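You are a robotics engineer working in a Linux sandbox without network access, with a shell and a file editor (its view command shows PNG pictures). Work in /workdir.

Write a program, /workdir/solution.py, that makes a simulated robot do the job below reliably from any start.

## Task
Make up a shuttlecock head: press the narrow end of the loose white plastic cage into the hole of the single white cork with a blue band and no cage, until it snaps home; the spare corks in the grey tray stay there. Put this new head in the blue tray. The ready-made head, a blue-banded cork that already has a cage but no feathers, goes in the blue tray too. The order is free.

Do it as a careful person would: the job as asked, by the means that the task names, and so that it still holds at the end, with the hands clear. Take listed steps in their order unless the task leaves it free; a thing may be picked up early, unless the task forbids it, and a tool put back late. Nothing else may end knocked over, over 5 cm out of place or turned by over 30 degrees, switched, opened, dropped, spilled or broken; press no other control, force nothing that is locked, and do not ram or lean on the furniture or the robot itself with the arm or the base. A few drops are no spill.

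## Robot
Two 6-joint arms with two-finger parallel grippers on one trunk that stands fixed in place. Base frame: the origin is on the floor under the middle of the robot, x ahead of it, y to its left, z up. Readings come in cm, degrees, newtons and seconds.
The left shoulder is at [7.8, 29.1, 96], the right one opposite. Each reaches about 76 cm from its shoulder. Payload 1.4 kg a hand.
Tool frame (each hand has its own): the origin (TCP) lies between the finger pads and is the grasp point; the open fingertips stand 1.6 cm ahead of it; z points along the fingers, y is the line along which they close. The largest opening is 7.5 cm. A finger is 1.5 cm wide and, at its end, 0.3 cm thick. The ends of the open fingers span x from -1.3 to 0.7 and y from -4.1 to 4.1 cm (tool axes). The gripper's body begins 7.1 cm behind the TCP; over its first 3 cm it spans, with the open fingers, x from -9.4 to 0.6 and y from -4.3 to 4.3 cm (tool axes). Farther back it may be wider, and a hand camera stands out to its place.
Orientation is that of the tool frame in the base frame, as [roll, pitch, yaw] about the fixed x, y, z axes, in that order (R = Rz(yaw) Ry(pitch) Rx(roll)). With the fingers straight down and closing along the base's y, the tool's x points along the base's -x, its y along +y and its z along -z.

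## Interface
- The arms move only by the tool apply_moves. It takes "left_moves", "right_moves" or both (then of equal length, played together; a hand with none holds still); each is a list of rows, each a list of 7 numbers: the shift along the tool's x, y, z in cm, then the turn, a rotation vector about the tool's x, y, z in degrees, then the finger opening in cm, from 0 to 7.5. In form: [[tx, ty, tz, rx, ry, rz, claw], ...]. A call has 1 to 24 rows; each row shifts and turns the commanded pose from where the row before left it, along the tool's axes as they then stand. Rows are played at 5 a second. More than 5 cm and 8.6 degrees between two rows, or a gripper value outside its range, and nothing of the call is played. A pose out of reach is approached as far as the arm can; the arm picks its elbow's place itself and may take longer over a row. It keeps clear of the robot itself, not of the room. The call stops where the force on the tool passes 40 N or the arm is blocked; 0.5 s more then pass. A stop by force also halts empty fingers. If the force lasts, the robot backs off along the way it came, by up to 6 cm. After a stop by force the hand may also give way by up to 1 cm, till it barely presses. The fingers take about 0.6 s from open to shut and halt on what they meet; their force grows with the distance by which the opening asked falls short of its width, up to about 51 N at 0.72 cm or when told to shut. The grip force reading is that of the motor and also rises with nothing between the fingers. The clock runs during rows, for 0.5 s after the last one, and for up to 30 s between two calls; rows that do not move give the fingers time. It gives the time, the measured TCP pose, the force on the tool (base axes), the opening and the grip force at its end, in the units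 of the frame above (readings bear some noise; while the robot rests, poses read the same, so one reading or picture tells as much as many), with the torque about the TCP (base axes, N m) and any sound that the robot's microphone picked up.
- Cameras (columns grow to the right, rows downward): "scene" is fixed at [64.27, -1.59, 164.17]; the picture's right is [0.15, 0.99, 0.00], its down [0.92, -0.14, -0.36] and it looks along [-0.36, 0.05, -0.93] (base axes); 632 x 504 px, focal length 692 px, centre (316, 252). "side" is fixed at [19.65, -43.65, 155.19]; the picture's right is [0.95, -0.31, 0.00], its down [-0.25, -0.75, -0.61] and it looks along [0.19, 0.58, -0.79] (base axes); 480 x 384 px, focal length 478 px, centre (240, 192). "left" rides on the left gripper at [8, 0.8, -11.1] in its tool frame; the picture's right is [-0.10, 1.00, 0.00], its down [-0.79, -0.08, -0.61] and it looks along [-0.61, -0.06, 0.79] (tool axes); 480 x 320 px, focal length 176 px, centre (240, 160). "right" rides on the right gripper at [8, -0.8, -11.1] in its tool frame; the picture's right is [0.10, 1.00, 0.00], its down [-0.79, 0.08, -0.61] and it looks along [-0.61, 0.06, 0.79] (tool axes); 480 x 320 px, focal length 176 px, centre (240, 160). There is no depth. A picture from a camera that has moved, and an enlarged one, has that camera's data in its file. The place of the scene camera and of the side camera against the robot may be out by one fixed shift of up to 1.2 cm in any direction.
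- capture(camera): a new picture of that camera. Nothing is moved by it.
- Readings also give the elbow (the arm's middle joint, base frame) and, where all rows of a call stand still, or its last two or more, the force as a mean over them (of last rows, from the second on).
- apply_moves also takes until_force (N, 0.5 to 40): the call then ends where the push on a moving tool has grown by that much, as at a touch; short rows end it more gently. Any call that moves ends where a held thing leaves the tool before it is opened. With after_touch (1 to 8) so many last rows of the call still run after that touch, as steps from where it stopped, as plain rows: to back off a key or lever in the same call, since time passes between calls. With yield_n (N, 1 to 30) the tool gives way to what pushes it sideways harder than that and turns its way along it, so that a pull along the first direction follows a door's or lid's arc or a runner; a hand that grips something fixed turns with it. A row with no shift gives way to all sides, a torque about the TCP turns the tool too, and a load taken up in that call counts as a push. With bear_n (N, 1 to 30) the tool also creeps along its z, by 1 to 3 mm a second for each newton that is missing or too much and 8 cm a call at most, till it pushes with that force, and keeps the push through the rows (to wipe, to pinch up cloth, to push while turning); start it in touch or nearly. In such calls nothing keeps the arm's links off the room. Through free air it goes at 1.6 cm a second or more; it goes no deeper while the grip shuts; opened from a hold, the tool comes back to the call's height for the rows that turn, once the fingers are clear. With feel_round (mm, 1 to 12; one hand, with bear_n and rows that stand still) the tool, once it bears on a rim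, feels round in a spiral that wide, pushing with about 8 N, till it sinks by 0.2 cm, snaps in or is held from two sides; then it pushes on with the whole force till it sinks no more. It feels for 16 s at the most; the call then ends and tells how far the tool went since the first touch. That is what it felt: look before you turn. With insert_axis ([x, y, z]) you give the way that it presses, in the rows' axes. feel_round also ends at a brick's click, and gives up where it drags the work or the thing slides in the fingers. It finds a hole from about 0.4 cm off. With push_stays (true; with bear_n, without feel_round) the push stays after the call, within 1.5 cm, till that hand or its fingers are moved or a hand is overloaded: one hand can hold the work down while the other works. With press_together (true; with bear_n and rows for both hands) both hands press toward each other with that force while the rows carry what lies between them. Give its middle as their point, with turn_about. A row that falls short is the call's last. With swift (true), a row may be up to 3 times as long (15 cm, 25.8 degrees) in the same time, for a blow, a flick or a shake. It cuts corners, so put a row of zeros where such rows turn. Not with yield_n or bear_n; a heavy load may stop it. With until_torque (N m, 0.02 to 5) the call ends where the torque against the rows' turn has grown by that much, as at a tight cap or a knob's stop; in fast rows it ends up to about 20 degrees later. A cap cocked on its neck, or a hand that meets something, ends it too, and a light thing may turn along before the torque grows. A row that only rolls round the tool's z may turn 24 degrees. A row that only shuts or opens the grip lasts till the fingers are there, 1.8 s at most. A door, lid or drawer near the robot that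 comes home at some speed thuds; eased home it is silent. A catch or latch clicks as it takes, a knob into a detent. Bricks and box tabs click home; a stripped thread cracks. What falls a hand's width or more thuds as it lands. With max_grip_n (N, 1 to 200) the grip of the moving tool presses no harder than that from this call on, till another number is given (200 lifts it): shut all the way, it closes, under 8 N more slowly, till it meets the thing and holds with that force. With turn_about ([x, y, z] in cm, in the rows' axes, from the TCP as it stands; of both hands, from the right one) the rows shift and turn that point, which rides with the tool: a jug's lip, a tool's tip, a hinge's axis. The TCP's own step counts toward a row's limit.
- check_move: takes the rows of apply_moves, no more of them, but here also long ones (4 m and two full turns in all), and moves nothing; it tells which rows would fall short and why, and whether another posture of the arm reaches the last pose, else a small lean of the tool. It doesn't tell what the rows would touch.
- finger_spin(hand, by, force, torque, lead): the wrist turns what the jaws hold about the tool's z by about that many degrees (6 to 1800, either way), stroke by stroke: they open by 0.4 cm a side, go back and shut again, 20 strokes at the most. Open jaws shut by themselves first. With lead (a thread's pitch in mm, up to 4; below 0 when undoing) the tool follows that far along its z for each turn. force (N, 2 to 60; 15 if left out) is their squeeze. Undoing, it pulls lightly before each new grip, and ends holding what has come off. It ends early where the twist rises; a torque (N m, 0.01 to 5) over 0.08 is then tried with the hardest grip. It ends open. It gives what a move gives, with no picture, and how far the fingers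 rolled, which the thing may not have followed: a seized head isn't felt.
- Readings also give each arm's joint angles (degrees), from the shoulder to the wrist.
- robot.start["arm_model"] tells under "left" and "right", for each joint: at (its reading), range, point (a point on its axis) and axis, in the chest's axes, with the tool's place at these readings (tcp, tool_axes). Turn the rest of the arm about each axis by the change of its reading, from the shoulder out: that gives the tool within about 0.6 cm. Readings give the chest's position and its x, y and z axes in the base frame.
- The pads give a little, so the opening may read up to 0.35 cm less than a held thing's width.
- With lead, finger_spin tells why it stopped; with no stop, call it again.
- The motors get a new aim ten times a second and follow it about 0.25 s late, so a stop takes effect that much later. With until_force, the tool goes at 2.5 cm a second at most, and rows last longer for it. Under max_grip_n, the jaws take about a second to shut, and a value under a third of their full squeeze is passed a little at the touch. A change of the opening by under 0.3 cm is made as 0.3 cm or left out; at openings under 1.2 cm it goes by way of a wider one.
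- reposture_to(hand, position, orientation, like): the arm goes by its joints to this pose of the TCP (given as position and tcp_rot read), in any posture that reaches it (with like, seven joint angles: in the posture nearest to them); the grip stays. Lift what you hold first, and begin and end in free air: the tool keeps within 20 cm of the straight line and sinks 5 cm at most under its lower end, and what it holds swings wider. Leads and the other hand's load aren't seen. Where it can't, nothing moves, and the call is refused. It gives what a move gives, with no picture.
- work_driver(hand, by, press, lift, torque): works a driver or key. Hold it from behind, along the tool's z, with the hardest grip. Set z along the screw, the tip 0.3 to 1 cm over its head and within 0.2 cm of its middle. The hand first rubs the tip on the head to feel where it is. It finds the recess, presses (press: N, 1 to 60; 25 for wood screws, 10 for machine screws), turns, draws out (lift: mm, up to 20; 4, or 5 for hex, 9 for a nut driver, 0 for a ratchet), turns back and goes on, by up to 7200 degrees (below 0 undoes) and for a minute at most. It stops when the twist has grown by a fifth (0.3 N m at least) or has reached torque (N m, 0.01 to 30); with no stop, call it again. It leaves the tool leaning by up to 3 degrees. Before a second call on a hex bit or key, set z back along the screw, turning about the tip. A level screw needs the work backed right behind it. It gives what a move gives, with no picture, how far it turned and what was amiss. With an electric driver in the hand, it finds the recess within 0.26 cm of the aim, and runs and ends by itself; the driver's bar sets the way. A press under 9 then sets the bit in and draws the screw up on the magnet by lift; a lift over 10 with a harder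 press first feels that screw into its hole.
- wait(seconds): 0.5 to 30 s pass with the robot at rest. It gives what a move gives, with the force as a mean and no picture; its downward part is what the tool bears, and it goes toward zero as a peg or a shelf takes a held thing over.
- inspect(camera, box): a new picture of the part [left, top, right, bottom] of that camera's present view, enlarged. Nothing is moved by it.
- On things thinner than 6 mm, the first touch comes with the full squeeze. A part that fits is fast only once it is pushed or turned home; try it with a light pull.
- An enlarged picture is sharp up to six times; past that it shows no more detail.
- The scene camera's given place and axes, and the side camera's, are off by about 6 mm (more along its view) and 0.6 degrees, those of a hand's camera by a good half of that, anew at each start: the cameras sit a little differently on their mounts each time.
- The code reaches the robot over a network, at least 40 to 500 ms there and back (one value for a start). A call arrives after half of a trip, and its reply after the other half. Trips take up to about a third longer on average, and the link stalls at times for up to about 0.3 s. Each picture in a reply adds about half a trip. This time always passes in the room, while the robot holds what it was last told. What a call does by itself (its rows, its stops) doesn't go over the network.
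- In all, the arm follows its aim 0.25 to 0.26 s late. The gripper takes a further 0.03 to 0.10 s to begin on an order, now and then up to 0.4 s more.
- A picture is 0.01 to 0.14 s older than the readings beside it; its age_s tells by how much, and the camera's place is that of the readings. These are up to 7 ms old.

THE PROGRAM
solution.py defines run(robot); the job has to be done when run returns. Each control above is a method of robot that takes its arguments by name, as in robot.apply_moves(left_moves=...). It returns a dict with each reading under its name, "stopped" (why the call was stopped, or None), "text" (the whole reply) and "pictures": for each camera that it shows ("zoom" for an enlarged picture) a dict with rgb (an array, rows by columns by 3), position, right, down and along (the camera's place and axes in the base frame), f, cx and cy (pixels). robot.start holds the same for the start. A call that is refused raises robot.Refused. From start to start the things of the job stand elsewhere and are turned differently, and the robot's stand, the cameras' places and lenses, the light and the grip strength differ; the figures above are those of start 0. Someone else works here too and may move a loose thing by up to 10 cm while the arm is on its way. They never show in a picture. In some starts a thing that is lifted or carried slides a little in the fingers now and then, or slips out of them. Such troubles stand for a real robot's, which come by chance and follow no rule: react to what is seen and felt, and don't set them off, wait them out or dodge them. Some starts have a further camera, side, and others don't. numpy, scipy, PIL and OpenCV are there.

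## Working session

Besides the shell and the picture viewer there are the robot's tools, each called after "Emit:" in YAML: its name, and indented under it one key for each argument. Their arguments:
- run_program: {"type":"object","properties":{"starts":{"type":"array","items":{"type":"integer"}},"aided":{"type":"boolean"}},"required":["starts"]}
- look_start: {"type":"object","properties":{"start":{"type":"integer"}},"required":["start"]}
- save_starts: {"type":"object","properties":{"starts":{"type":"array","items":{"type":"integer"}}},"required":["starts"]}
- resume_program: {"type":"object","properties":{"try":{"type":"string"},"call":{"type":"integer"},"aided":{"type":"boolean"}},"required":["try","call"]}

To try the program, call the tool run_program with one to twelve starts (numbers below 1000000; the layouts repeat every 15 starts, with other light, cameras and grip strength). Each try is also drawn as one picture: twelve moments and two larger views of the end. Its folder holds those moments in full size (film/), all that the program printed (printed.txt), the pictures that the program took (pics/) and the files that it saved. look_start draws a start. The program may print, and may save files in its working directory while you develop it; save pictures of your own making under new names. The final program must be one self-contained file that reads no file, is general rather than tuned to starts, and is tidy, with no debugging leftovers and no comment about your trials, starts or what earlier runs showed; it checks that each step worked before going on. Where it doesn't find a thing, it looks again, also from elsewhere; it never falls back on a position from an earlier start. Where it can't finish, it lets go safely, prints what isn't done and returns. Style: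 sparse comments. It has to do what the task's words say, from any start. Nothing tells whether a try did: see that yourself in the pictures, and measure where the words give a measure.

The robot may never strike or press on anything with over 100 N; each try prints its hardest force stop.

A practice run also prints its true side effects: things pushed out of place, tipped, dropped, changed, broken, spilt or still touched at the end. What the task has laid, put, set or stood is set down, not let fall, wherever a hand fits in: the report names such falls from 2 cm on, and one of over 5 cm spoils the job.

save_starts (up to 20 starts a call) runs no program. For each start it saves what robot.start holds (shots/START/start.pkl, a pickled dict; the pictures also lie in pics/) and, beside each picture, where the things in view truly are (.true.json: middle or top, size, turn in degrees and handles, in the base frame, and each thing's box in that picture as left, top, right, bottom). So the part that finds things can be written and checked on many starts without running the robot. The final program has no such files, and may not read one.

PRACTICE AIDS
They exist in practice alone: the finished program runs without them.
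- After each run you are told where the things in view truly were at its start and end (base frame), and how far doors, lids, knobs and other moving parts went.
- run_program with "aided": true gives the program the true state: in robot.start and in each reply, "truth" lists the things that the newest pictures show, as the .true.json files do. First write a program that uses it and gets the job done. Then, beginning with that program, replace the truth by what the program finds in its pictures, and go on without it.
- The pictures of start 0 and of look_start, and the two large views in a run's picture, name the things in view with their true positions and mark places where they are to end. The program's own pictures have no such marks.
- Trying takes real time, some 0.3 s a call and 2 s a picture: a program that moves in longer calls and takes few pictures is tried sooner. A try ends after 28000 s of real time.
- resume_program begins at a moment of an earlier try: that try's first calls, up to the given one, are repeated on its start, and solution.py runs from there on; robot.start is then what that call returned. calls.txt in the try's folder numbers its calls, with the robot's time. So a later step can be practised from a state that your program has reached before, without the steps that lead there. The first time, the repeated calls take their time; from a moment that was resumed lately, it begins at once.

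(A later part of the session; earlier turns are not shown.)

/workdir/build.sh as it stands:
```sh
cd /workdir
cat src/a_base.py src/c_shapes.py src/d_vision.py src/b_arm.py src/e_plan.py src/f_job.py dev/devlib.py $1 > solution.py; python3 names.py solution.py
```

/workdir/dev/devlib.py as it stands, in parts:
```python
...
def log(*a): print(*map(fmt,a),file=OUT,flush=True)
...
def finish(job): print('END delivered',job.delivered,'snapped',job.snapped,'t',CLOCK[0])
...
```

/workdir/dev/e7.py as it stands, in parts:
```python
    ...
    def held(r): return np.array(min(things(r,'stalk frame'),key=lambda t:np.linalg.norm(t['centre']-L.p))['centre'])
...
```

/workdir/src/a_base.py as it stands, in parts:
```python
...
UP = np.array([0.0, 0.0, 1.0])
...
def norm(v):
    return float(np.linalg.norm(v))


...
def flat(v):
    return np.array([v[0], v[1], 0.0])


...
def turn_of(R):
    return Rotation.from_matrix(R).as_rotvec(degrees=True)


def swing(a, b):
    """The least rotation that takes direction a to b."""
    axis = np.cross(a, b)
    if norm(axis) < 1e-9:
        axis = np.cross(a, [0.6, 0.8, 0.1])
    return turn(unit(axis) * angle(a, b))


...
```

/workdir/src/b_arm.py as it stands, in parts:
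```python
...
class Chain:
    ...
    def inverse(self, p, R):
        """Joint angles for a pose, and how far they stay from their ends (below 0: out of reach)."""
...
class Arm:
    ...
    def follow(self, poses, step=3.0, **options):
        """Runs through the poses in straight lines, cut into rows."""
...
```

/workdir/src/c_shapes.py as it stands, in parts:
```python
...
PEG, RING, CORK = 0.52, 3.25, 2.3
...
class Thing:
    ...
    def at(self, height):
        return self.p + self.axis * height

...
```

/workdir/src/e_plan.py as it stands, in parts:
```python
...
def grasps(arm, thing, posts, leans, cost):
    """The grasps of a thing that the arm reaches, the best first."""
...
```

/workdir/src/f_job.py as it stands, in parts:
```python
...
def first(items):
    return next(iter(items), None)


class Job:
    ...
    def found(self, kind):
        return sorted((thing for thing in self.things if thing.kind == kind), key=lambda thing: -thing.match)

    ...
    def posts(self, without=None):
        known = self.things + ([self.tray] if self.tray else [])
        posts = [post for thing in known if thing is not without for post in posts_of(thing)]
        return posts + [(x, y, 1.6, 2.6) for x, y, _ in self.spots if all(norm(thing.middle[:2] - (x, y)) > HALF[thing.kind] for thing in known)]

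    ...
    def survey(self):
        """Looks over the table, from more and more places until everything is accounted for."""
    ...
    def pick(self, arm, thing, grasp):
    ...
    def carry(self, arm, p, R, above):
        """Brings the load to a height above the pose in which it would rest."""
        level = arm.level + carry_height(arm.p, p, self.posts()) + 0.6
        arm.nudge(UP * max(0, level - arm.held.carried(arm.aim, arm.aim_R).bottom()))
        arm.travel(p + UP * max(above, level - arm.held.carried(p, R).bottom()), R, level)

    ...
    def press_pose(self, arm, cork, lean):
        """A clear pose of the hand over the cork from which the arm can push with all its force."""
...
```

```bash
cd /workdir && cat src/f_job.py dev/devlib.py fake.py
```

```text
# ---------------------------------------------------------------- the job

SURE = {"cork": 0.85, "cage": 0.82, "head": 0.85, "tray": 0.72}
HARDEST = 32.0


def first(items):
    return next(iter(items), None)


class Job:
    def __init__(self, robot):
        self.arms = [Arm(robot, side) for side in ("left", "right")]
        self.fixed = [Camera(robot, name) for name in robot.start["pictures"] if name not in ("left", "right")]
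        self.things, self.tray, self.spots, self.room = [], None, [], 0.0
        self.pressed = self.snapped = False
        self.delivered, self.regrasps = 0, 0

    # -- looking

    def found(self, kind):
        return sorted((thing for thing in self.things if thing.kind == kind), key=lambda thing: -thing.match)

    def nearest_arms(self, point):
        return sorted(self.arms, key=lambda arm: norm(flat(point) - arm.chain.shoulder))

    def in_range(self, point):
        return point[0] > 20 and min(norm(flat(point) - arm.chain.shoulder) for arm in self.arms) < 69

    def posts(self, without=None):
        known = self.things + ([self.tray] if self.tray else [])
        posts = [post for thing in known if thing is not without for post in posts_of(thing)]
        return posts + [(x, y, 1.6, 2.6) for x, y, _ in self.spots if all(norm(thing.middle[:2] - (x, y)) > HALF[thing.kind] for thing in known)]

    def park(self, arm):
        outward = np.sign(arm.chain.shoulder[1])
        goal = arm.chain.shoulder + 27 * heading(25 * outward) + UP * (TABLE + 22)
        if norm(goal - arm.aim) > 1:
            arm.nudge(UP * max(0, TABLE + 10 - arm.aim[2]), step=2.5)
            arm.travel(goal, hand_pose(-40 * outward), TABLE + 8, claw=7.5)

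    def scan(self, camera):
        """Adds what one camera shows to what is known."""
        picture = camera.whole()
        plan = Plan(picture, TABLE + 1.5)
        if not self.tray:
            trays = [fit(picture, tray, ((40, 2), (70, 1))) for tray in find_trays(picture) if self.in_range(tray.p)]
            best = max(trays, key=lambda tray: tray.match, default=None)
            if best and best.match > SURE["tray"]:
                self.tray = onto_table(picture, best)
        spots = [spot for spot in plan.spots() if self.in_range(spot)][:24]
        if self.tray:
            spots = [spot for spot in spots if (np.abs((spot - self.tray.p) @ self.tray.R[:, :2]) > TRAY[:2] / 2 + 1).any()]
        if not self.spots:
            self.spots = spots
        self.room = np.maximum(self.room, plan.room())
        for spot in spots:
            if any(norm(flat(thing.middle - spot)) < 3.3 for thing in self.things):
                continue
            guess = recognise(picture, spot, 2.0)
            if guess and fit(picture, guess, ((40, 0.5),)).match > 0.55:
                close = camera.close_up(guess.middle, 6.5)
                thing = onto_table(close, fit(close, recognise(close, flat(guess.middle) + UP * TABLE, 1.5) or guess))
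                log('  candidate', camera.name, thing) #DEV
                if thing.match > SURE[thing.kind] and not any(norm(thing.middle - other.middle) < 2.4 for other in self.things):
                    self.things.append(thing)

    def complete(self):
        heads = len(self.found("head")) + self.delivered
        loose = bool(self.found("cork") and self.found("cage"))
        return self.tray is not None and (heads >= 2 and self.pressed or heads >= 1 and loose and not self.snapped)

    def survey(self):
        """Looks over the table, from more and more places until everything is accounted for."""
        for arm in self.arms:
            self.park(arm)
        self.things, self.tray, self.spots, self.room = [], None, [], 0.0
        for camera in self.fixed + [arm.camera for arm in self.arms]:
            self.scan(camera)
            self.count(camera)
            if self.complete():
                return
        for arm in self.arms:
            outward = np.sign(arm.chain.shoulder[1])
            for yaw, reach, lean in ((-50, 36, 0), (-25, 45, 15), (10, 36, 0)):
                arm.travel(arm.chain.shoulder + reach * heading(yaw * outward) + UP * (TABLE + 16), hand_pose(yaw * outward, lean), TABLE + 10)
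                self.scan(arm.camera)
                if self.complete():
                    return
            self.park(arm)

    def count(self, camera):
        if self.tray and camera is self.fixed[0]:
            picture = camera.close_up(self.tray.middle, 22)
            cells = tray_contents(picture, self.tray)
            log('  tray', self.tray, 'white area', len(cells) / 16) #DEV

    def closer_look(self, arm, thing):
        """Finds a thing again with the hand's camera."""
        picture = arm.camera.close_up(thing.middle, 8.5)
        seen = recognise(picture, flat(thing.middle) + UP * arm.level, 4.0)
        if seen:
            seen = fit(arm.camera.close_up(seen.middle, HALF[seen.kind] + 1.2), seen, other=arm.held and arm.held.carried(arm.p, arm.R))
        log('  closer', seen) #DEV
        if not seen or seen.kind != thing.kind or seen.match < SURE[thing.kind] or angle(seen.axis, thing.axis) > 30:
            raise Setback(f"the {thing.kind} is not where it was")
        return seen

    def track(self, arm, thing):
        seen = fit(arm.camera.close_up(thing.middle, HALF[thing.kind] + 1.2), thing)
        log('  track', seen, 'shift', seen.middle - thing.middle) #DEV
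        if seen.match < 0.72 or norm(seen.middle - thing.middle) > 1.5:
            raise Setback(f"the {thing.kind} has moved")
        return seen

    def check_held(self, arm):
        """Measures how the load sits in the hand."""
        kind = arm.held.kind
        if not -0.9 < arm.opening - WIDTH[kind] < 0.35:
            raise Setback(f"the {kind} is not in the hand")
        held = arm.held.carried(arm.p, arm.R)
        picture = arm.camera.close_up(held.middle, HALF[kind] + 1.4)
        seen = fit(picture, held.carried(np.zeros(3), np.eye(3)), ((20, 1.2), (32, 0.6), (50, 0.3), (100, 0.0)))
        log('  held', seen.seen_from(arm.p, arm.R), 'grip at', seen.seen_from(arm.p, arm.R).at(GRIP_AT[kind])) #DEV
        if seen.match > 0.6 and norm(seen.middle - held.middle) < 2.2:
            arm.held = seen.seen_from(arm.p, arm.R)

    # -- handling

    def pick(self, arm, thing, grasp):
        for other in self.arms:
            if other is not arm:
                self.park(other)
        p, R = grasp.pose(thing)
        arm.travel(p + 7.5 * way_out(R), R, TABLE + 8, claw=7.5)
        arm.camera.whole()
        seen = self.closer_look(arm, thing)
        p, R = grasp.pose(seen)
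        if not arm.chain.reaches(p, R, 1.5):
            raise Setback(f"the {thing.kind} is out of reach")
        arm.nudge(p + 3 * way_out(R) - arm.p, turn_of(R @ arm.R.T), claw=WIDTH[thing.kind] + SPARE)
        for back in (1.2, 0.0):
            seen = self.track(arm, seen)
            p, R = grasp.pose(seen)
            arm.settle(p + (back + 1.8) * way_out(R), R, near=0.5, tries=2 if back else 0)
            arm.nudge(p + back * way_out(R) - arm.p, turn_of(R @ arm.R.T), step=0.7)
        arm.settle(p, R, near=0.2, tries=3)
        arm.grip(SQUEEZE[thing.kind])
        if not -0.9 < arm.opening - WIDTH[thing.kind] < 0.35:
            raise Setback(f"the fingers missed the {thing.kind}")
        arm.held, arm.level = seen.seen_from(arm.p, arm.R), seen.bottom()
        log('  picked; level', arm.level, 'mount', arm.camera.offsets[-1:]) #DEV
        self.spots = [spot for spot in self.spots if norm(flat(thing.middle - spot)) > HALF[thing.kind]]
        self.things.remove(thing)
        arm.nudge(2.6 * UP)
        self.check_held(arm)

    def carry(self, arm, p, R, above):
        """Brings the load to a height above the pose in which it would rest."""
        level = arm.level + carry_height(arm.p, p, self.posts()) + 0.6
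        arm.nudge(UP * max(0, level - arm.held.carried(arm.aim, arm.aim_R).bottom()))
        arm.travel(p + UP * max(above, level - arm.held.carried(p, R).bottom()), R, level)

    def lower_and_release(self, arm, p, R):
        held = arm.held
        arm.settle(p + UP * max(1.5, arm.p[2] - p[2]), R, near=0.4, tries=2)
        arm.nudge(p + 1.5 * UP - arm.p, turn_of(R @ arm.R.T), step=0.8)
        touched = arm.feel_down(held.middle, -UP, arm.p[2] - p[2] + 1.5)
        log('  touched', touched, 'above nominal', arm.p[2] - p[2]) #DEV
        if not touched:
            raise Setback(f"nothing bears the {held.kind}")
        arm.creep(held.middle, 0.4 * UP)
        for more in (0.5, SPARE):
            arm.play([], claw=round(arm.opening + more if more < 1 else WIDTH[held.kind] + more, 2), hold=2)
        arm.held = None
        arm.nudge(6 * way_out(arm.R), step=1.0)

    def free_spots(self, cost):
        """Places on the open table, with their cost."""
        posts, spots = self.posts(), []
        for v, u in zip(*np.nonzero(self.room[::6, ::6] > 2.5)):
            spot = np.r_[Plan.corner + 6 * Plan.cell * np.array([u, v]), TABLE]
            gap = min([self.room[6 * v, 6 * u]] + [norm(spot[:2] - post[:2]) - post[2] for post in posts])
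            if gap > 2.5 and self.in_range(spot):
                spots.append((spot, cost(spot) + max(0, 6.5 - gap)))
        return sorted(spots, key=lambda pair: pair[1])[:25]

    def set_down(self, arm, standing, cost):
        """Puts the load on the table, standing if that is wanted and the hand can do it."""
        spots = [(flat(spot) + UP * arm.level, c) for spot, c in self.free_spots(cost)]
        for attempt in range(3):
            plan = spots and (standing and first(placings(arm, arm.held, spots, self.posts(), True)) or first(placings(arm, arm.held, spots, self.posts())))
            if not plan:
                raise Setback("there is no place to set it down")
            before = arm.held
            self.carry(arm, *plan[:2], 2.0)
            self.check_held(arm)
            if angle(before.axis, arm.held.axis) < 5:
                break
        p, R, _ = plan
        if standing and upright(arm.held.carried(p, R)):
            R = swing(R @ arm.held.axis, self.vertical) @ R
        self.lower_and_release(arm, p + UP * (arm.level - arm.held.carried(p, R).bottom()), R)

    # -- steps

    def tray_placing(self, arm, tray, contents):
        posts = [(*(tray.p + tray.R @ cell)[:2], 0.6, 3.0) for cell in contents[::max(1, len(contents) // 30)]]
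        away = np.sign((tray.p - arm.chain.shoulder) @ tray.R[:, 0])
        spots = [(tray.p + tray.R @ [u, v, 0.3], 0.0 if len(posts) else 0.7 * max(0, 3.0 - abs(u)) - 0.05 * u * away)
                 for u in np.arange(-4, 4.1, 0.8) for v in np.arange(-2, 2.1, 1.0)]
        return first(placings(arm, arm.held, spots, posts, tray=tray))

    def deliver(self, arm):
        """Lays the held head in the tray, or on the table where the other arm can take it."""
        other = self.arms[arm is self.arms[0]]
        picture = self.fixed[0].whole()
        plan = self.tray_placing(arm, self.tray, self.contents)
        log('  tray plan', plan and (plan[0], turn_of(plan[1] @ FINGERS_DOWN), plan[2])) #DEV
        if not plan or plan[2] < 0.7 and self.nearest_arms(self.tray.p)[0] is other:
            return self.set_down(arm, False, lambda spot: 0.5 * max(0, norm(flat(spot) - other.chain.shoulder) - 45) + 0.03 * norm(spot - arm.p))
        p, R, _ = plan
        self.carry(arm, p, R, TRAY[2] + 1.5)
        picture = arm.camera.whole()
        guess = self.tray.moved(UP * (arm.level - TABLE))
        tray = fit(picture, guess, ((30, 3), (60, 1.5)), other=arm.held.carried(arm.p, arm.R))
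        log('  tray by hand', tray, 'shift', tray.p - guess.p) #DEV
        if tray.match < SURE["tray"] or norm(tray.p - guess.p) > 5:
            raise Setback("the tray is not where it was")
        plan = self.tray_placing(arm, tray, self.contents)
        if not plan:
            raise Setback("the tray is out of reach")
        p, R, _ = plan
        log('  tray plan', p, turn_of(R @ FINGERS_DOWN), plan[2]) #DEV
        arm.travel(p + UP * (TRAY[2] + 1.5), R, tray.p[2] + TRAY[2] + 1.5)
        self.lower_and_release(arm, p, R)
        self.delivered += 1

    def press_pose(self, arm, cork, lean):
        """A clear pose of the hand over the cork from which the arm can push with all its force."""
        for aside in (0, -20, 20, -40, 40):
            R = hand_pose(bearing(cork.p - arm.chain.shoulder) + aside, lean)
            p = flat(cork.p) + UP * (TABLE + CORK + RING) - R @ [PAD, 0, 0.2]
            q, margin = arm.chain.inverse(p, R)
            if margin > 5 and arm.chain.reaches(p + 3.5 * UP, R, 5) and arm.chain.reaches(*arm.loaded(q, R.T @ (cork.p - p), -HARDEST * UP), 4):
                if clearance(hand_points(4.0) @ R.T + p - UP * TABLE, self.posts(cork)) > 0.5:
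                    return R
        return None

    def push(self, arm, way):
        """Raises the force along the held part until it snaps, or gives way sideways."""
        tip = arm.held.at(-PEG)
        p0, R0 = arm.p, arm.R
        q0 = arm.chain.inverse(p0, R0)[0]
        lag = arm.chain.inverse(arm.aim, arm.aim_R)[0] - q0
        arm.heard.clear()
        self.pressed, force, q = True, 0.0, q0
        while force < HARDEST and not self.snapped:
            arm.follow([arm.loaded(q + lag, tip, way * f) for f in force + np.linspace(0.7, 2.1, 3)])
            force += 2.1
            self.snapped = any("snap" in sound or "click" in sound for sound in arm.heard)
            gone = arm.p - p0
            aside = gone - way * (gone @ way)
            log('  push', round(force, 1), 'depth', round(gone @ way, 2), 'aside', aside, 'snap', self.snapped) #DEV
            if norm(aside) > 0.6 or gone @ way > 1.6:
                break
            q = arm.chain.inverse(p0 + way * (gone @ way) - 0.7 * aside, R0)[0]
        arm.follow([arm.loaded(q + lag, tip, way * f) for f in np.linspace(force, -2, int(force / 2) + 3)[1:]])

    def line_up(self, arm, cork):
        """Brings the peg to just above the hole, watching both in the same picture; gives the way down."""
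        up = cork.axis
        for step in range(16):
            cage = arm.held.carried(arm.p, arm.R)
            picture = arm.camera.close_up((cage.at(1.0) + cork.p) / 2, 3.6 + norm(cage.p - cork.p) / 3)
            seen = fit(picture, cage, ((50, 0.3), (100, 0.0)))
            if seen.match > 0.6:
                cage, arm.held = seen, seen.seen_from(arm.p, arm.R)
            seen = fit(picture, cork, ((50, 0.4), (100, 0.0)), other=cage)
            if seen.match < 0.7 or angle(seen.axis, up) > 8:
                raise Setback("the cork has moved")
            cork, tip = seen, cage.at(-PEG)
            gap = (tip - cork.p) @ up
            if gap > 1.2:
                up = unit(up + cork.axis)
            aside, twist = cork.p + up * gap - tip, turn_of(swing(cage.axis, up))
            log('  line', f'gap {gap:.2f}', 'aside', aside, 'twist', twist, f'm {cage.match:.2f} {cork.match:.2f}') #DEV
            if gap < 0.55 and norm(aside) < 0.07 + 0.005 * step:
                return -up, gap, aside
            drop = np.clip(gap - 0.35, -0.5, 0.5 if gap > 1 else 0.25)
            if gap > 1.2 or norm(twist) > 3:
                arm.nudge(aside - up * drop - np.cross(np.radians(twist), tip - arm.p), twist)
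            else:
                arm.creep(arm.held.at(-PEG), 0.8 * aside - up * drop)
        raise Setback("the peg does not come over the hole")

    def assemble(self, arm, cork, R):
        """Presses the held cage into the cork."""
        R = swing(R @ arm.held.axis, self.vertical) @ R
        p = flat(cork.p) + UP * (arm.level + CORK) - R @ arm.held.at(-PEG)
        self.carry(arm, p - 1.5 * unit(flat(-R[:, 0])) * 0, R, 3.0)
        self.check_held(arm)
        cork = self.closer_look(arm, cork)
        self.vertical = cork.axis
        R = swing(arm.R @ arm.held.axis, cork.axis) @ arm.R
        p = cork.p - R @ arm.held.at(-PEG)
        x, _, z = arm.held.at(RING)
        lean = np.degrees(np.arctan2(-arm.held.axis[0], -arm.held.axis[2]))
        well = -1.1 < x < 0.45 and -0.8 < z < 0.9 and abs(arm.held.axis[1]) < 0.12 and -6 < lean < 22
        if not arm.chain.reaches(p + 1.5 * UP, R, 3) or not well and self.regrasps < 2:
            self.regrasps += 1
            raise Setback("the cage cannot be pressed as it sits in the hand")
        arm.nudge(p + 2.0 * cork.axis - arm.p, turn_of(R @ arm.R.T), step=0.8)
        way, gap, aside = self.line_up(arm, cork)
        touched = arm.feel_down(arm.held.at(-PEG), way, gap + PEG + 0.3, step=0.2)
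        arm.camera.close_up(cork.p, 4) #DEV
        self.push(arm, way)
        arm.nudge(2.0 * UP, step=0.7)
        if not self.snapped:
            raise Setback("the cage did not snap home")
        self.things = [thing for thing in self.things if thing.kind != "cork"]
        arm.held = Thing("head", arm.held.p, arm.held.R)
        self.check_held(arm)

    def bring(self, thing, home):
        """Stands a part upright where the home arm can work on it, or turns it a step toward that."""
        def cost(spot):
            reach = norm(flat(spot) - home.chain.shoulder)
            return 0.6 * max(0, reach - 41, 34 - reach) + 0.08 * norm(spot - thing.p)

        def leaning(grasp):
            return max(angle(grasp.R[:, 2], -UP), angle(grasp.R[:, 2], -thing.axis) * (tilt(thing) < 120)) / 10

        for arm in self.nearest_arms(thing.p):
            grasp = first(grasps(arm, thing, self.posts(thing), range(-40, 45, 5), leaning))
            if grasp:
                self.pick(arm, thing, grasp)
                return self.set_down(arm, True, cost)
        raise Setback(f"the {thing.kind} is out of reach")

    def fetch(self, head):
        for arm in self.nearest_arms(self.tray.p):
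            for steepest in (15, 35) if arm is self.nearest_arms(head.p)[0] else (15,):
                grasp = first(grasps(arm, head, self.posts(head), range(-steepest, steepest + 1, 5), lambda g: angle(g.R[:, 2], -UP) / 20))
                if grasp:
                    self.pick(arm, head, grasp)
                    return self.deliver(arm)
        raise Setback("the head is out of reach")

    def make_head(self, cork, cage):
        home = self.nearest_arms((cork.p + cage.p) / 2)[0]
        for part in (cork, cage):
            if not upright(part):
                return self.bring(part, home)
        misplaced = cork
        for lean in range(4, 17, 3):
            R = self.press_pose(home, cork, lean)
            if R is not None:
                misplaced, grasp = cage, first(grasps(home, cage, self.posts(cage), [lean], lambda g: norm(turn_of(g.R @ R.T)) / 60))
                if grasp:
                    log('  press lean', lean) #DEV
                    self.pick(home, cage, grasp)
                    self.vertical = home.R @ home.held.axis
                    self.assemble(home, cork, R)
                    return self.deliver(home)
        self.bring(misplaced, home)

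    def step(self):
        self.survey()
        log('SURVEY', *self.things, self.tray) #DEV
        if not self.tray:
            raise Setback("the blue tray was not found")
        self.contents = tray_contents(self.fixed[0].whole(), self.tray)
        self.vertical = UP
        head, cork, cage = (first(self.found(kind)) for kind in ("head", "cork", "cage"))
        if head:
            self.fetch(head)
        elif cork and cage:
            self.make_head(cork, cage)
        else:
            return True


def run(robot):
    job = Job(robot)
    for _ in range(10):
        try:
            if job.step():
                break
        except Setback as setback:
            print("SETBACK", setback)
            break
    finish(job) #DEV
import pickle, time
np.set_printoptions(precision=2,suppress=True,linewidth=200)
OUT=open('log.txt','w');CLOCK=[0];LAST=['']
def fmt(t):
    if isinstance(t,Thing):
        return f"<{t.kind} {t.middle} t{angle(t.axis,UP):.0f} y{bearing(t.axis if t.kind!='tray' else t.R[:,0]):.0f} m{t.match:.2f}>"
    return f'{t:.2f}' if isinstance(t,float) else str(t)
def log(*a): print(*map(fmt,a),file=OUT,flush=True)
def log_move(s,r):
    CLOCK[0]=r['time']
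    extra=[l for l in r['text'].split('\n') if not l.startswith(('left_','right_','chest','time')) and 'joints allow' not in l]
    log(f"    [{r['time']:.1f}] {s.side[0]} p{s.p} lag{s.p-s.aim} Fz{r[s.side+'_contact_force'][2]} o{s.opening} {r['stopped'] or ''} {extra or ''}")
def log_truth(r,names=('blue-banded cork','stalk frame','head cork')):
    s='; '.join(f"{t['name'][:4]} {t['centre']} y{t['yaw']:.0f} t{t['tilt']}" for t in r.get('truth',[]) if t['name'] in names)
    if s and s!=LAST[0]:log('      truth:',s)
    LAST[0]=s or LAST[0]
def finish(job): print('END delivered',job.delivered,'snapped',job.snapped,'t',CLOCK[0])
def proj(p,X):
    d=np.asarray(X,float)-p['position']
    z=d@p['along']
    return np.stack([p['cx']+p['f']*(d@p['right'])/z,p['cy']+p['f']*(d@p['down'])/z],-1)
def things(r,name): return [t for t in r.get('truth',[]) if t['name']==name]
import sys,os,pickle
os.chdir('/workdir/v');exec(open('/workdir/solution.py').read())
class Fake:
    def __init__(s,i):s.start=pickle.load(open(f'/workdir/shots/{i}/start.pkl','rb'))
    def capture(s,camera):return {'pictures':{camera:s.start['pictures'][camera]}}
    def inspect(s,camera,box):return {'pictures':{'zoom':s.start['pictures'][camera]}}
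for i in map(int,sys.argv[1:]):
    j=Job(Fake(i));t0=time.time()
    for c in j.fixed+[a.camera for a in j.arms]:
        j.scan(c)
        if j.complete():break
    print(i,c.name,*map(fmt,j.things),fmt(j.tray),f'{time.time()-t0:.1f}');t0=time.time()
    if not j.complete():continue
    head,cork,cage=(j.found(k)[0] for k in('head','cork','cage'));L,Rt=j.arms
    g=first(grasps(L,head,j.posts(head),range(-15,16,5),lambda g:angle(g.R[:,2],-UP)/20))
    if g:
        L.held=head.seen_from(*g.pose(head));L.aim_R=g.R;pl=j.tray_placing(L,j.tray,np.zeros((0,3)))
        print('   head grasp',turn_of(g.R@FINGERS_DOWN),round(g.depth,2),'place',pl and (pl[0],turn_of(pl[1]@FINGERS_DOWN),round(pl[2],1)),end=' ')
    else:print('   no head grasp',end=' ')
    lean=first(l for l in range(4,17,3) if j.press_pose(L,cork,l) is not None)
    L.held=Thing('head',np.array([0,0,3.4]),np.diag([1.,-1,-1]));pl=j.tray_placing(L,j.tray,np.zeros((0,3)))
    print('press lean',lean,'place',pl and (pl[0],turn_of(pl[1]@FINGERS_DOWN),round(pl[2],1)),'spots',len(j.free_spots(lambda s:0)),f'{time.time()-t0:.1f}')
```

```bash
cd /workdir && bash build.sh && ls runs && cat names.py && cat t7.py
```

```text
undefined: []
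002_start3
003_start3
004_start10
004_start3
005_start3
006_start3
007_start10
007_start3
008_start3
011_start0
011_start13
011_start4
011_start8
import sys,symtable,builtins
src=open(sys.argv[1]).read();t=symtable.symtable(src,'s','exec')
top={s.get_name() for s in t.get_symbols() if s.is_assigned() or s.is_imported() or s.is_namespace()}
used=set()
def walk(b):
    for s in b.get_symbols():
        if s.is_referenced() and (s.is_global() or b is t):used.add(s.get_name())
        if s.is_declared_global():top.add(s.get_name())
    for c in b.get_children():walk(c)
walk(t)
print('undefined:',sorted(used-top-set(dir(builtins))))
if len(sys.argv)>2:print('unused:',sorted(top-used))
for f in('src/a_base.py','src/b_arm.py','src/c_shapes.py','src/d_vision.py','dev/devlib.py'):exec(open(f).read())
import json,glob,sys
def truth(i):
    T={}
    for f in glob.glob(f'shots/{i}/pics/*.true.json'):
        d=json.load(open(f));d=d['things'] if isinstance(d,dict) and 'things' in d else d
        for t in d:T[(t['name'],tuple(t['centre']))]=t
    return list(T.values())
for i in map(int,sys.argv[2:]):
    s=pickle.load(open(f'shots/{i}/start.pkl','rb'));T=truth(i)
    for cam in sys.argv[1].split(','):
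        if cam not in s['pictures']:continue
        pic=s['pictures'][cam];t0=time.time();out=[]
        sp=[x for x in Plan(pic,TABLE+1.5).spots() if x[0]>20 and min(norm(flat(x)-[6,30,0]),norm(flat(x)-[6,-30,0]))<70]
        for x in sp[:20]:
            th=recognise(pic,x,2.0)
            if th is None:continue
            th=onto_table(pic,fit(pic,th,((40,.5),)))
            n=min(T,key=lambda t:norm(t['centre']-th.middle));d=norm(n['centre']-th.middle)
            if th.match>.5:out.append(f"{th.kind}{angle(th.axis,UP):.0f}:{th.match:.2f}={n['name'][:7] if d<3.5 else th.middle.round()}({d:.1f})")
        tr=[onto_table(pic,fit(pic,t,((40,2),(70,1)))) for t in find_trays(pic)];n=[t for t in T if t['name']=='heads tray'][0]
        tr=sorted(tr,key=lambda t:-t.match)
        print(i,cam,len(sp),f'{time.time()-t0:.1f}s',' '.join(out),'|',[f"{t.match:.2f} {(t.p-n['centre'])[:2].round(1)} {(bearing(t.R[:,0])-n['yaw']+90)%180-90:.0f}" for t in tr[:2]])
```

Emit:
run_program:
  starts: [0]
  aided: true

```text
start 0: the program ran to its end; ended at 139 s after 106 calls; force stops 1, the hardest at 132 N; side effects: frame is still touched; picture: runs/012_start0/film.png
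truly, at the start (base frame, cm): blue-banded cork middle [52.7, 9.5, 76.1], turned 122.0 degrees; heads tray middle [37.2, -15.8, 76.7], turned 20.0 degrees; head cork middle [57.3, 16.1, 76.3], turned 84.0 degrees; stalk frame middle [45.0, 20.0, 77.0], turned -90.0 degrees; stalk frame middle [57.6, 18.7, 76.6], turned 84.0 degrees; clear tape roll middle [57.7, -0.2, 75.7], turned -90.0 degrees; feather middle [61.9, -17.0, 75.2], turned -98.0 degrees; feather middle [46.7, 48.0, 76.1], turned -140.0 degrees; feather middle [47.7, 48.1, 76.2], turned -145.0 degrees; feather middle [46.0, 48.3, 75.2], turned -170.0 degrees; bare cork middle [64.4, 4.5, 76.3], turned -90.0 degrees; feather middle [63.5, -16.7, 75.3], turned -85.0 degrees; black-banded cork middle [65.4, 10.1, 76.2], turned -31.0 degrees
truly, at the end (base frame, cm): blue-banded cork middle [50.2, 10.7, 76.4], turned 72.0 degrees; heads tray middle [37.2, -15.8, 76.7], turned 20.0 degrees; head cork middle [40.3, -18.9, 76.7], turned 119.0 degrees; stalk frame middle [52.5, 9.5, 76.8], turned -116.0 degrees; clear tape roll middle [57.7, -0.2, 75.7], turned -90.0 degrees; bare cork middle [64.4, 4.5, 76.3], turned -90.0 degrees; black-banded cork middle [65.4, 10.1, 76.2], turned -31.0 degrees; white feather middle [78.6, 2.9, 77.2], turned -100.0 degrees; white feather middle [78.8, 3.0, 78.0], turned -100.0 degrees; white feather middle [79.1, 3.1, 78.6], turned -100.0 degrees; white feather middle [79.5, 2.2, 75.5], turned -100.0 degrees; white feather middle [79.6, 3.1, 79.0], turned -100.0 degrees; white feather middle [80.3, 2.0, 75.4], turned -100.0 degrees; white feather middle [80.4, 2.9, 79.0], turned -100.0 degrees; marked shuttlecock middle [81.3, 6.2, 76.3], turned -100.0 degrees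; feather middle [61.9, -17.0, 75.2], turned -98.0 degrees
SETBACK the left arm stopped: stopped in row 3 (left hand): the force on the tool passed its limit at 132 N (the readings are from after the stop); the commanded pose is now the measured one
END delivered 1 snapped False t 138.9
```

```bash
cd /workdir && cat runs/012_start0/log.txt | cut -c1-230
```

```text
    [0.9] l p[ 29.26  15.94 101.69] lag[0.   0.01 0.  ] Fz0.8 o7.49  
    [5.3] l p[30.5  41.27 96.91] lag[ 0.01 -0.12 -0.09] Fz1.3 o7.49  
    [6.3] r p[26.64 -5.31 97.68] lag[0.   0.01 0.  ] Fz0.1 o7.49  
    [11.6] r p[ 30.65 -41.47  96.79] lag[ 0.18 -0.04 -0.21] Fz0.7 o7.49  
      truth: blue [52.7, 9.5, 76.1] y122 t0; head [57.3, 16.1, 76.3] y84 t81
  candidate scene <head [58.01 18.24 76.56] t80 y83 m0.97>
  candidate scene <cork [53.09  9.72 76.58] t0 y156 m0.98>
  candidate scene <cage [45.32 20.36 77.12] t1 y151 m0.98>
  candidate scene <head [28.13 46.79 76.54] t81 y-95 m0.02>
  tray <tray [ 37.29 -15.85  77.3 ] t4 y20 m0.94> white area 0.00
SURVEY <head [58.01 18.24 76.56] t80 y83 m0.97> <cork [53.09  9.72 76.58] t0 y156 m0.98> <cage [45.32 20.36 77.12] t1 y151 m0.98> <tray [ 37.29 -15.85  77.3 ] t4 y20 m0.94>
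    [22.2] l p[57.7  21.09 85.27] lag[0.05 0.16 0.49] Fz-1.5 o7.49  
      truth: blue [52.7, 9.5, 76.1] y122 t0; head [57.3, 16.1, 76.3] y84 t81; stal [57.6, 18.7, 76.6] y84 t81; stal [45.0, 20.0, 77.0] y-90 t0
  closer <head [57.88 17.96 76.84] t81 y83 m0.93>
    [25.4] l p[58.05 20.6  80.77] lag[0.23 0.16 0.71] Fz2.0 o5.61  
  track <head [57.78 17.89 76.81] t82 y83 m0.93> shift [-0.1  -0.08 -0.03]
    [27.6] l p[57.8  20.39 78.55] lag[0.13 0.07 0.61] Fz1.4 o5.61  
  track <head [57.67 17.86 76.78] t82 y83 m0.92> shift [-0.11 -0.03 -0.03]
    [29.5] l p[57.99 20.33 77.57] lag[ 0.2  -0.07  0.67] Fz0.5 o5.61  
    [32.7] l p[57.91 20.35 77.44] lag[ 0.12 -0.05  0.54] Fz0.3 o3.8  
  picked; level 75.25 mount [array([-0.01,  0.01,  0.1 ])]
    [33.9] l p[57.43 20.5  78.53] lag[-0.36  0.1  -0.97] Fz-2.0 o3.8  
      truth: blue [52.7, 9.5, 76.1] y122 t0; head [56.9, 16.2, 77.3] y95 t81; stal [57.2, 18.8, 77.7] y95 t81; stal [45.0, 20.0, 77.0] y-90 t0
  held <head [-2.52 -0.02  0.67] t98 y-0 m0.90> grip at [-0.09 -0.03  0.33]
      truth: blue [52.7, 9.5, 76.1] y122 t0; head [56.9, 16.2, 77.4] y94 t81; stal [57.2, 18.8, 77.8] y94 t81; stal [45.0, 20.0, 77.0] y-90 t0
  tray plan (array([ 35.47, -14.69,  77.71]), array([-13.08, -17.05, -74.19]), np.float64(1.4441491328764156))
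    [37.2] l p[57.53 20.52 82.6 ] lag[-0.26  0.12 -0.93] Fz-1.4 o3.8  
    [42.0] l p[ 35.55 -14.29  82.65] lag[ 0.08  0.4  -0.87] Fz-0.4 o3.8  
      truth: blue [52.7, 9.5, 76.1] y122 t0; head [37.2, -18.0, 82.5] y-102 t98; stal [36.5, -15.5, 82.1] y-102 t98; stal [45.0, 20.0, 77.0] y-90 t0
  tray by hand <tray [ 37.   -17.34  77.05] t2 y20 m0.96> shift [-0.3  -1.59 -0.5 ]
  tray plan [ 37.56 -15.44  77.54] [-10.47 -18.13 -59.37] 1.35
    [45.1] l p[ 37.4  -15.65  83.07] lag[-0.16 -0.21  0.53] Fz0.9 o3.8  
    [46.1] l p[ 37.43 -15.57  82.99] lag[-0.23 -0.27  0.45] Fz-0.3 o3.8  
    [47.9] l p[ 37.6  -15.38  79.04] lag[-0.19 -0.21  0.45] Fz-0.1 o3.8  
    [49.0] l p[ 37.75 -15.52  78.89] lag[-0.04 -0.35  0.55] Fz0.2 o3.8  
    [50.0] l p[ 37.65 -15.47  78.51] lag[-0.06 -0.37  0.41] Fz0.7 o3.8  
    [51.0] l p[ 37.61 -15.4   78.44] lag[-0.08 -0.35  0.58] Fz0.7 o3.8  
    [52.0] l p[ 37.6  -15.34  78.3 ] lag[-0.08 -0.3   0.68] Fz0.7 o3.8  
    [53.0] l p[ 37.64 -15.4   78.19] lag[-0.04 -0.34  0.82] Fz1.4 o3.8  
    [54.0] l p[ 37.71 -15.51  78.09] lag[ 0.05 -0.46  0.97] Fz1.8 o3.8  
    [55.0] l p[ 37.68 -15.52  78.07] lag[ 0.08 -0.54  1.18] Fz2.7 o3.8  
  touched True above nominal 0.53
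    [56.0] l p[ 37.7  -15.49  78.07] lag[ 0.1  -0.51  0.79] Fz1.7 o3.8  
    [57.6] l p[ 37.7  -15.5   78.06] lag[ 0.1  -0.52  0.78] Fz1.8 o4.29  
    [59.0] l p[ 37.7  -15.5   78.06] lag[ 0.1  -0.52  0.78] Fz1.2 o5.71  
    [61.2] l p[ 37.65 -15.36  83.63] lag[ 0.05 -0.38  0.35] Fz-0.4 o5.71  
    [62.2] l p[ 37.58 -15.31  85.46] lag[-0.02 -0.33  0.46] Fz0.1 o5.71  
    [67.8] l p[37.26 36.89 95.2 ] lag[ 6.77 -4.5  -1.8 ] Fz1.5 o7.49  
    [69.5] l p[30.75 41.19 96.88] lag[ 0.26 -0.2  -0.12] Fz1.6 o7.49  
      truth: blue [52.7, 9.5, 76.1] y122 t0; head [40.3, -18.9, 76.7] y119 t82
  candidate scene <cork [53.09  9.72 76.58] t0 y155 m0.98>
  candidate scene <cage [45.33 20.36 77.12] t1 y151 m0.97>
  tray <tray [ 37.18 -15.87  76.83] t1 y20 m0.84> white area 12.44
SURVEY <cork [53.09  9.72 76.58] t0 y155 m0.98> <cage [45.33 20.36 77.12] t1 y151 m0.97> <tray [ 37.18 -15.87  76.83] t1 y20 m0.84>
  press lean 10
    [77.0] l p[44.85 20.73 86.73] lag[-0.24  0.28  0.29] Fz1.3 o7.49  
      truth: blue [52.7, 9.5, 76.1] y122 t0; head [40.3, -18.9, 76.7] y119 t82; stal [45.0, 20.0, 77.0] y-90 t0
  closer <cage [45.03 19.77 77.28] t1 y-173 m0.99>
    [80.2] l p[45.19 19.48 82.44] lag[ 0.23 -0.04  0.64] Fz1.7 o5.68  
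  track <cage [44.93 19.75 77.25] t1 y-175 m0.99> shift [-0.09 -0.03 -0.02]
    [81.8] l p[44.77 19.62 82.01] lag[ 0.17 -0.09  0.49] Fz-0.1 o5.68  
    [83.2] l p[44.71 19.85 80.31] lag[ 0.2  -0.04  0.53] Fz1.4 o5.68  
  track <cage [44.9  19.8  77.25] t1 y-164 m0.99> shift [-0.03  0.05 -0.  ]
    [85.0] l p[44.57 19.85 79.05] lag[ 0.14 -0.04  0.54] Fz2.0 o5.68  
    [87.4] l p[44.63 19.9  79.01] lag[0.2  0.01 0.5 ] Fz1.5 o3.83  
  picked; level 75.12 mount [array([-0.03,  0.02,  0.12])]
    [88.6] l p[44.04 20.07 80.38] lag[-0.39  0.18 -0.73] Fz-3.1 o3.83  
      truth: blue [52.7, 9.5, 76.1] y122 t0; head [40.3, -18.9, 76.7] y119 t82; stal [44.3, 20.2, 78.3] y-90 t2
  held <cage [ 0.11 -0.03  1.76] t171 y178 m0.99> grip at [-0.15 -0.03  0.13]
    [90.4] l p[44.19 19.98 82.66] lag[-0.24  0.09 -0.72] Fz-2.1 o3.83  
    [94.2] l p[52.74 10.16 84.53] lag[0.19 0.21 0.23] Fz-1.3 o3.83  
      truth: blue [52.7, 9.5, 76.1] y122 t0; head [40.3, -18.9, 76.7] y119 t82; stal [53.0, 10.5, 82.4] y-99 t2
  held <cage [ 0.11 -0.03  1.75] t171 y179 m0.96> grip at [-0.15 -0.02  0.12]
      truth: blue [52.7, 9.5, 76.1] y122 t0; head [40.3, -18.9, 76.7] y119 t82; stal [53.0, 10.6, 82.4] y-99 t2
  closer <cork [52.72  9.02 76.9 ] t0 y-124 m0.99>
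    [97.2] l p[52.1   9.24 82.28] lag[-0.23  0.39 -0.9 ] Fz-1.1 o3.83  
      truth: blue [52.7, 9.5, 76.1] y122 t0; head [40.3, -18.9, 76.7] y119 t82; stal [52.4, 9.7, 80.1] y-99 t3; stal [38.9, -16.7, 77.1] y119 t82
  line gap 0.80 aside [ 0.41 -0.2   0.  ] twist [-0.51 -1.31 -0.01] m 0.92 0.88
    [99.3] l p[52.57  8.99 82.47] lag[-0.05  0.28 -0.46] Fz0.7 o3.83  
      truth: blue [52.7, 9.5, 76.1] y122 t0; head [40.3, -18.9, 76.7] y119 t82; stal [52.9, 9.4, 80.3] y-99 t2
  line gap 0.95 aside [-0.14  0.06 -0.  ] twist [ 0.01 -0.11 -0.  ] m 0.93 0.94
    [101.1] l p[52.36  9.07 81.89] lag[-0.17  0.32 -0.79] Fz-0.5 o3.83  
      truth: blue [52.7, 9.5, 76.1] y122 t0; head [40.3, -18.9, 76.7] y119 t82; stal [52.6, 9.5, 79.7] y-99 t2
  line gap 0.40 aside [ 0.1  -0.01  0.  ] twist [-0.18 -0.63 -0.  ] m 0.92 0.89
    [102.8] l p[52.35  9.08 81.87] lag[-0.25  0.34 -0.75] Fz-1.1 o3.83  
  line gap 0.39 aside [ 0.09 -0.01  0.  ] twist [-0.18 -0.61 -0.  ] m 0.91 0.90
    [104.5] l p[52.65  8.95 82.29] lag[-0.02  0.21 -0.3 ] Fz-1.0 o3.83  
      truth: blue [52.7, 9.5, 76.1] y122 t0; head [40.3, -18.9, 76.7] y119 t82; stal [52.9, 9.4, 80.1] y-99 t1
  line gap 0.86 aside [-0.2   0.12 -0.  ] twist [-0.01 -0.04 -0.  ] m 0.92 0.94
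    [106.4] l p[52.73  8.91 82.55] lag[0.19 0.09 0.21] Fz1.0 o3.83  
      truth: blue [52.7, 9.5, 76.1] y122 t0; head [40.3, -18.9, 76.7] y119 t82; stal [53.0, 9.3, 80.4] y-99 t1
  line gap 1.11 aside [-0.29  0.16 -0.  ] twist [0.13 0.2  0.  ] m 0.95 0.96
    [108.3] l p[52.36  9.05 81.81] lag[ 0.01  0.12 -0.03] Fz-0.6 o3.83  
      truth: blue [52.7, 9.5, 76.1] y122 t0; head [40.3, -18.9, 76.7] y119 t82; stal [52.6, 9.4, 79.8] y-99 t2
  line gap 0.46 aside [0.15 0.02 0.  ] twist [-0.18 -0.86 -0.  ] m 0.92 0.90
    [110.1] l p[52.59  8.97 82.1 ] lag[0.12 0.02 0.37] Fz0.3 o3.83  
      truth: blue [52.7, 9.5, 76.1] y122 t0; head [40.3, -18.9, 76.7] y119 t82; stal [52.9, 9.3, 80.0] y-99 t2
  line gap 0.69 aside [-0.15  0.15  0.  ] twist [-0.01 -0.36 -0.  ] m 0.92 0.94
    [111.9] l p[52.36  9.05 81.42] lag[-0.01 -0.01 -0.06] Fz1.6 o3.83  
      truth: blue [52.6, 9.5, 76.2] y122 t4; head [40.3, -18.9, 76.7] y119 t82; stal [52.6, 9.4, 79.3] y-99 t2
  line gap -0.01 aside [0.04 0.06 0.  ] twist [ 0.13 -1.04 -0.  ] m 0.90 0.85
    [113.8] l p[52.36  9.15 81.46] lag[-0.02  0.09  0.18] Fz-1.0 o3.83  
    [114.8] l p[52.53  8.98 81.52] lag[ 0.15 -0.03  0.44] Fz-0.7 o3.83  
    [115.8] l p[52.53  8.95 81.47] lag[ 0.24 -0.09  0.59] Fz0.1 o3.83  
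    [116.8] l p[52.62  8.92 81.43] lag[ 0.41 -0.16  0.75] Fz3.2 o3.83  
    [117.8] l p[52.66  8.89 81.4 ] lag[ 0.57 -0.25  0.92] Fz2.1 o3.83  
    [118.9] l p[52.3   9.12 80.92] lag[ 0.35 -0.1   0.64] Fz1.2 o3.83  ['heard: snap']
    [119.9] l p[52.26  9.08 80.84] lag[ 0.26 -0.09  0.76] Fz0.8 o3.83  
    [120.9] l p[52.28  9.03 80.86] lag[ 0.21 -0.12  0.98] Fz3.9 o3.83  
      truth: blue [52.4, 9.5, 76.2] y122 t3; head [40.3, -18.9, 76.7] y119 t82; stal [52.5, 9.4, 78.8] y-99 t3
    [122.8] l p[52.29  9.04 80.81] lag[ 0.47 -0.23  1.69] Fz6.1 o3.83  
  push 2.10 depth 0.06 aside [-0.02 -0.02 -0.  ] snap False
    [124.2] l p[52.28  9.02 80.75] lag[ 0.71 -0.4   2.46] Fz7.3 o3.83  
  push 4.20 depth 0.12 aside [-0.03 -0.04 -0.  ] snap False
    [125.5] l p[52.32  9.07 80.72] lag[ 1.03 -0.49  3.25] Fz10.1 o3.83  
  push 6.30 depth 0.15 aside [0.01 0.01 0.  ] snap False
    [127.0] l p[52.33  9.07 80.68] lag[ 1.35 -0.6   3.99] Fz12.3 o3.83  
  push 8.40 depth 0.19 aside [0.02 0.01 0.  ] snap False
    [128.4] l p[52.31  9.07 80.62] lag[ 1.65 -0.74  4.71] Fz13.4 o3.83  
  push 10.50 depth 0.25 aside [-0.    0.01  0.  ] snap False
    [129.8] l p[52.32  9.02 80.57] lag[ 1.96 -0.94  5.47] Fz14.4 o3.83  
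  push 12.60 depth 0.30 aside [ 0.01 -0.04 -0.  ] snap False
    [131.2] l p[52.33  9.04 80.5 ] lag[ 2.31 -1.11  6.18] Fz18.0 o3.83  
  push 14.70 depth 0.37 aside [ 0.02 -0.02 -0.  ] snap False
    [132.7] l p[52.33  9.   80.43] lag[ 2.67 -1.3   6.9 ] Fz19.8 o3.83  
  push 16.80 depth 0.44 aside [ 0.02 -0.06 -0.  ] snap False
    [134.1] l p[52.37  9.09 80.4 ] lag[ 3.07 -1.41  7.66] Fz21.5 o3.83  
  push 18.90 depth 0.47 aside [0.06 0.03 0.  ] snap False
    [135.5] l p[52.38  9.03 80.35] lag[ 3.47 -1.58  8.36] Fz22.5 o3.83  
  push 21.00 depth 0.52 aside [ 0.07 -0.03  0.  ] snap False
    [136.9] l p[52.23  9.08 80.18] lag[ 3.71 -1.75  8.93] Fz25.4 o3.83  
  push 23.10 depth 0.69 aside [-0.08  0.02 -0.  ] snap False
    [138.9] l p[53.78  8.37 76.89] lag[ 5.56 -2.62  6.55] Fz0.0 o3.73 stopped in row 3 (left hand): the force on the tool passed its limit at 132 N (the readings are from after the stop); the commanded pose is now the measured one
```

View /workdir/runs/012_start0/film.png

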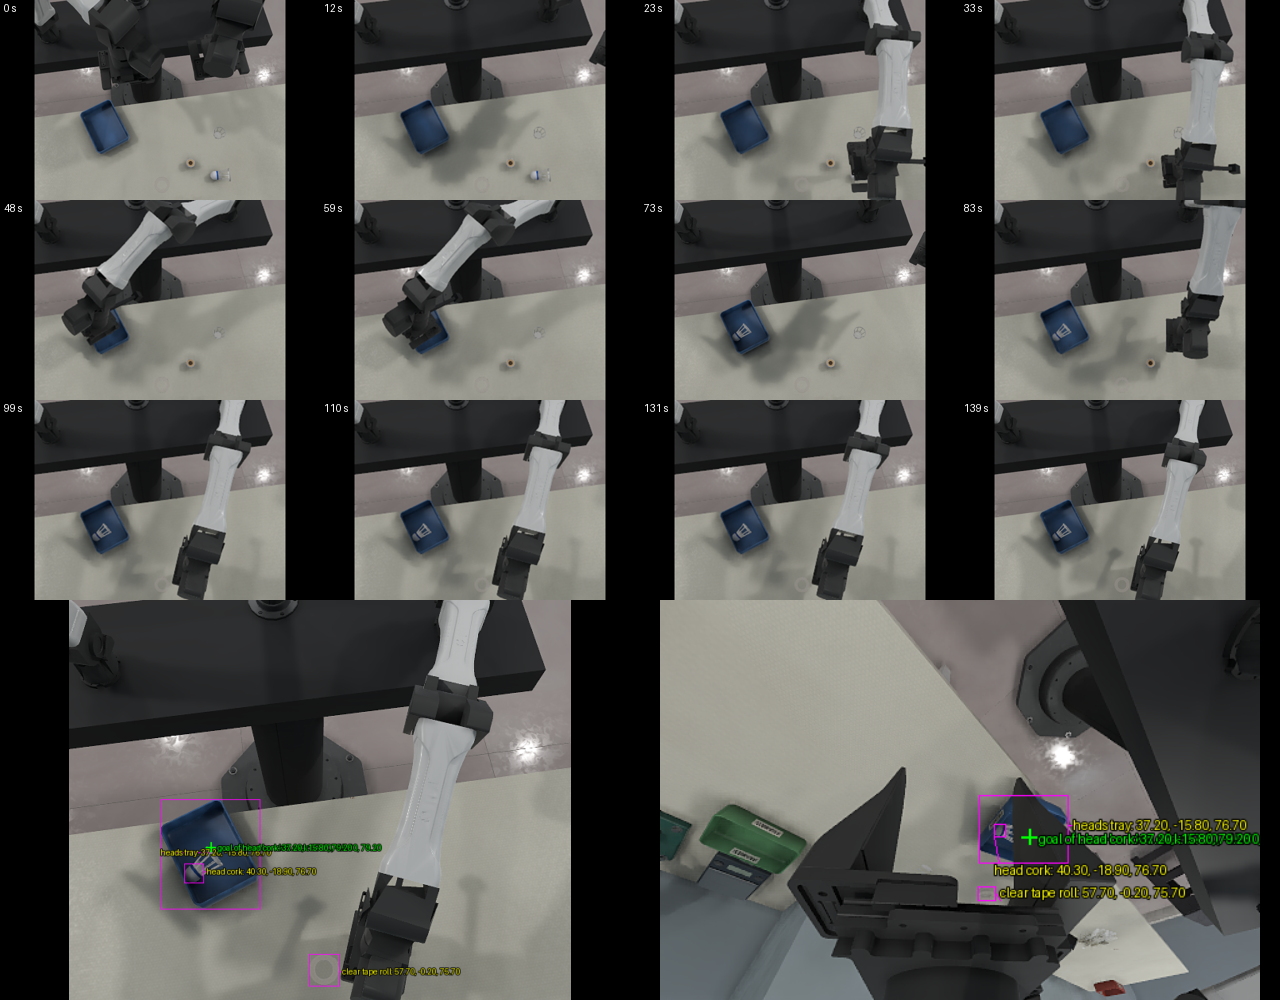

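```bash
cd /workdir && cat > dev/e8.py <<'EOF'

def run(robot):
    job = Job(robot)
    job.survey()
    cork, cage = job.found("cork")[0], job.found("cage")[0]
    arm = job.arms[0]
    for lean in range(4, 17, 3):
        R = job.press_pose(arm, cork, lean)
        if R is not None: break
    grasp = first(grasps(arm, cage, job.posts(cage), [lean], lambda g: norm(turn_of(g.R @ R.T)) / 60))
    job.pick(arm, cage, grasp)
    R = swing(R @ arm.held.axis, arm.R @ arm.held.axis) @ R
    p = flat(cork.p) + UP * (arm.level + CORK) - R @ arm.held.at(-PEG)
    job.carry(arm, p, R, 4.0)
    goal = p + 2.5 * UP
    rng = np.random.default_rng(0)
    def tipmiss(g):
        t = arm.held.at(-PEG)
        dq = arm.chain.inverse(arm.p, arm.R)[0] - arm.chain.inverse(arm.aim, arm.aim_R)[0]
        return f"miss {arm.p + arm.R @ t - g - R @ t} dq {dq}"
    for rise, step in ((2.5, 0.4), (2.5, 1.0), (1.5, 0.25)):
        for k, depth in enumerate((0, 0, 0, 0, 0.5, 1.0, 1.0)):
            g = goal + np.r_[rng.uniform(-.3, .3, 2), 0] * (k > 1)
            arm.follow([(g + rise * UP, R)], 1.5)
            arm.follow([(g - depth * UP, R)], step)
            log('EXP', rise, step, depth, tipmiss(g - depth * UP))
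    finish(job)
EOF
bash build.sh dev/e8.py
```

```text
undefined: []
```

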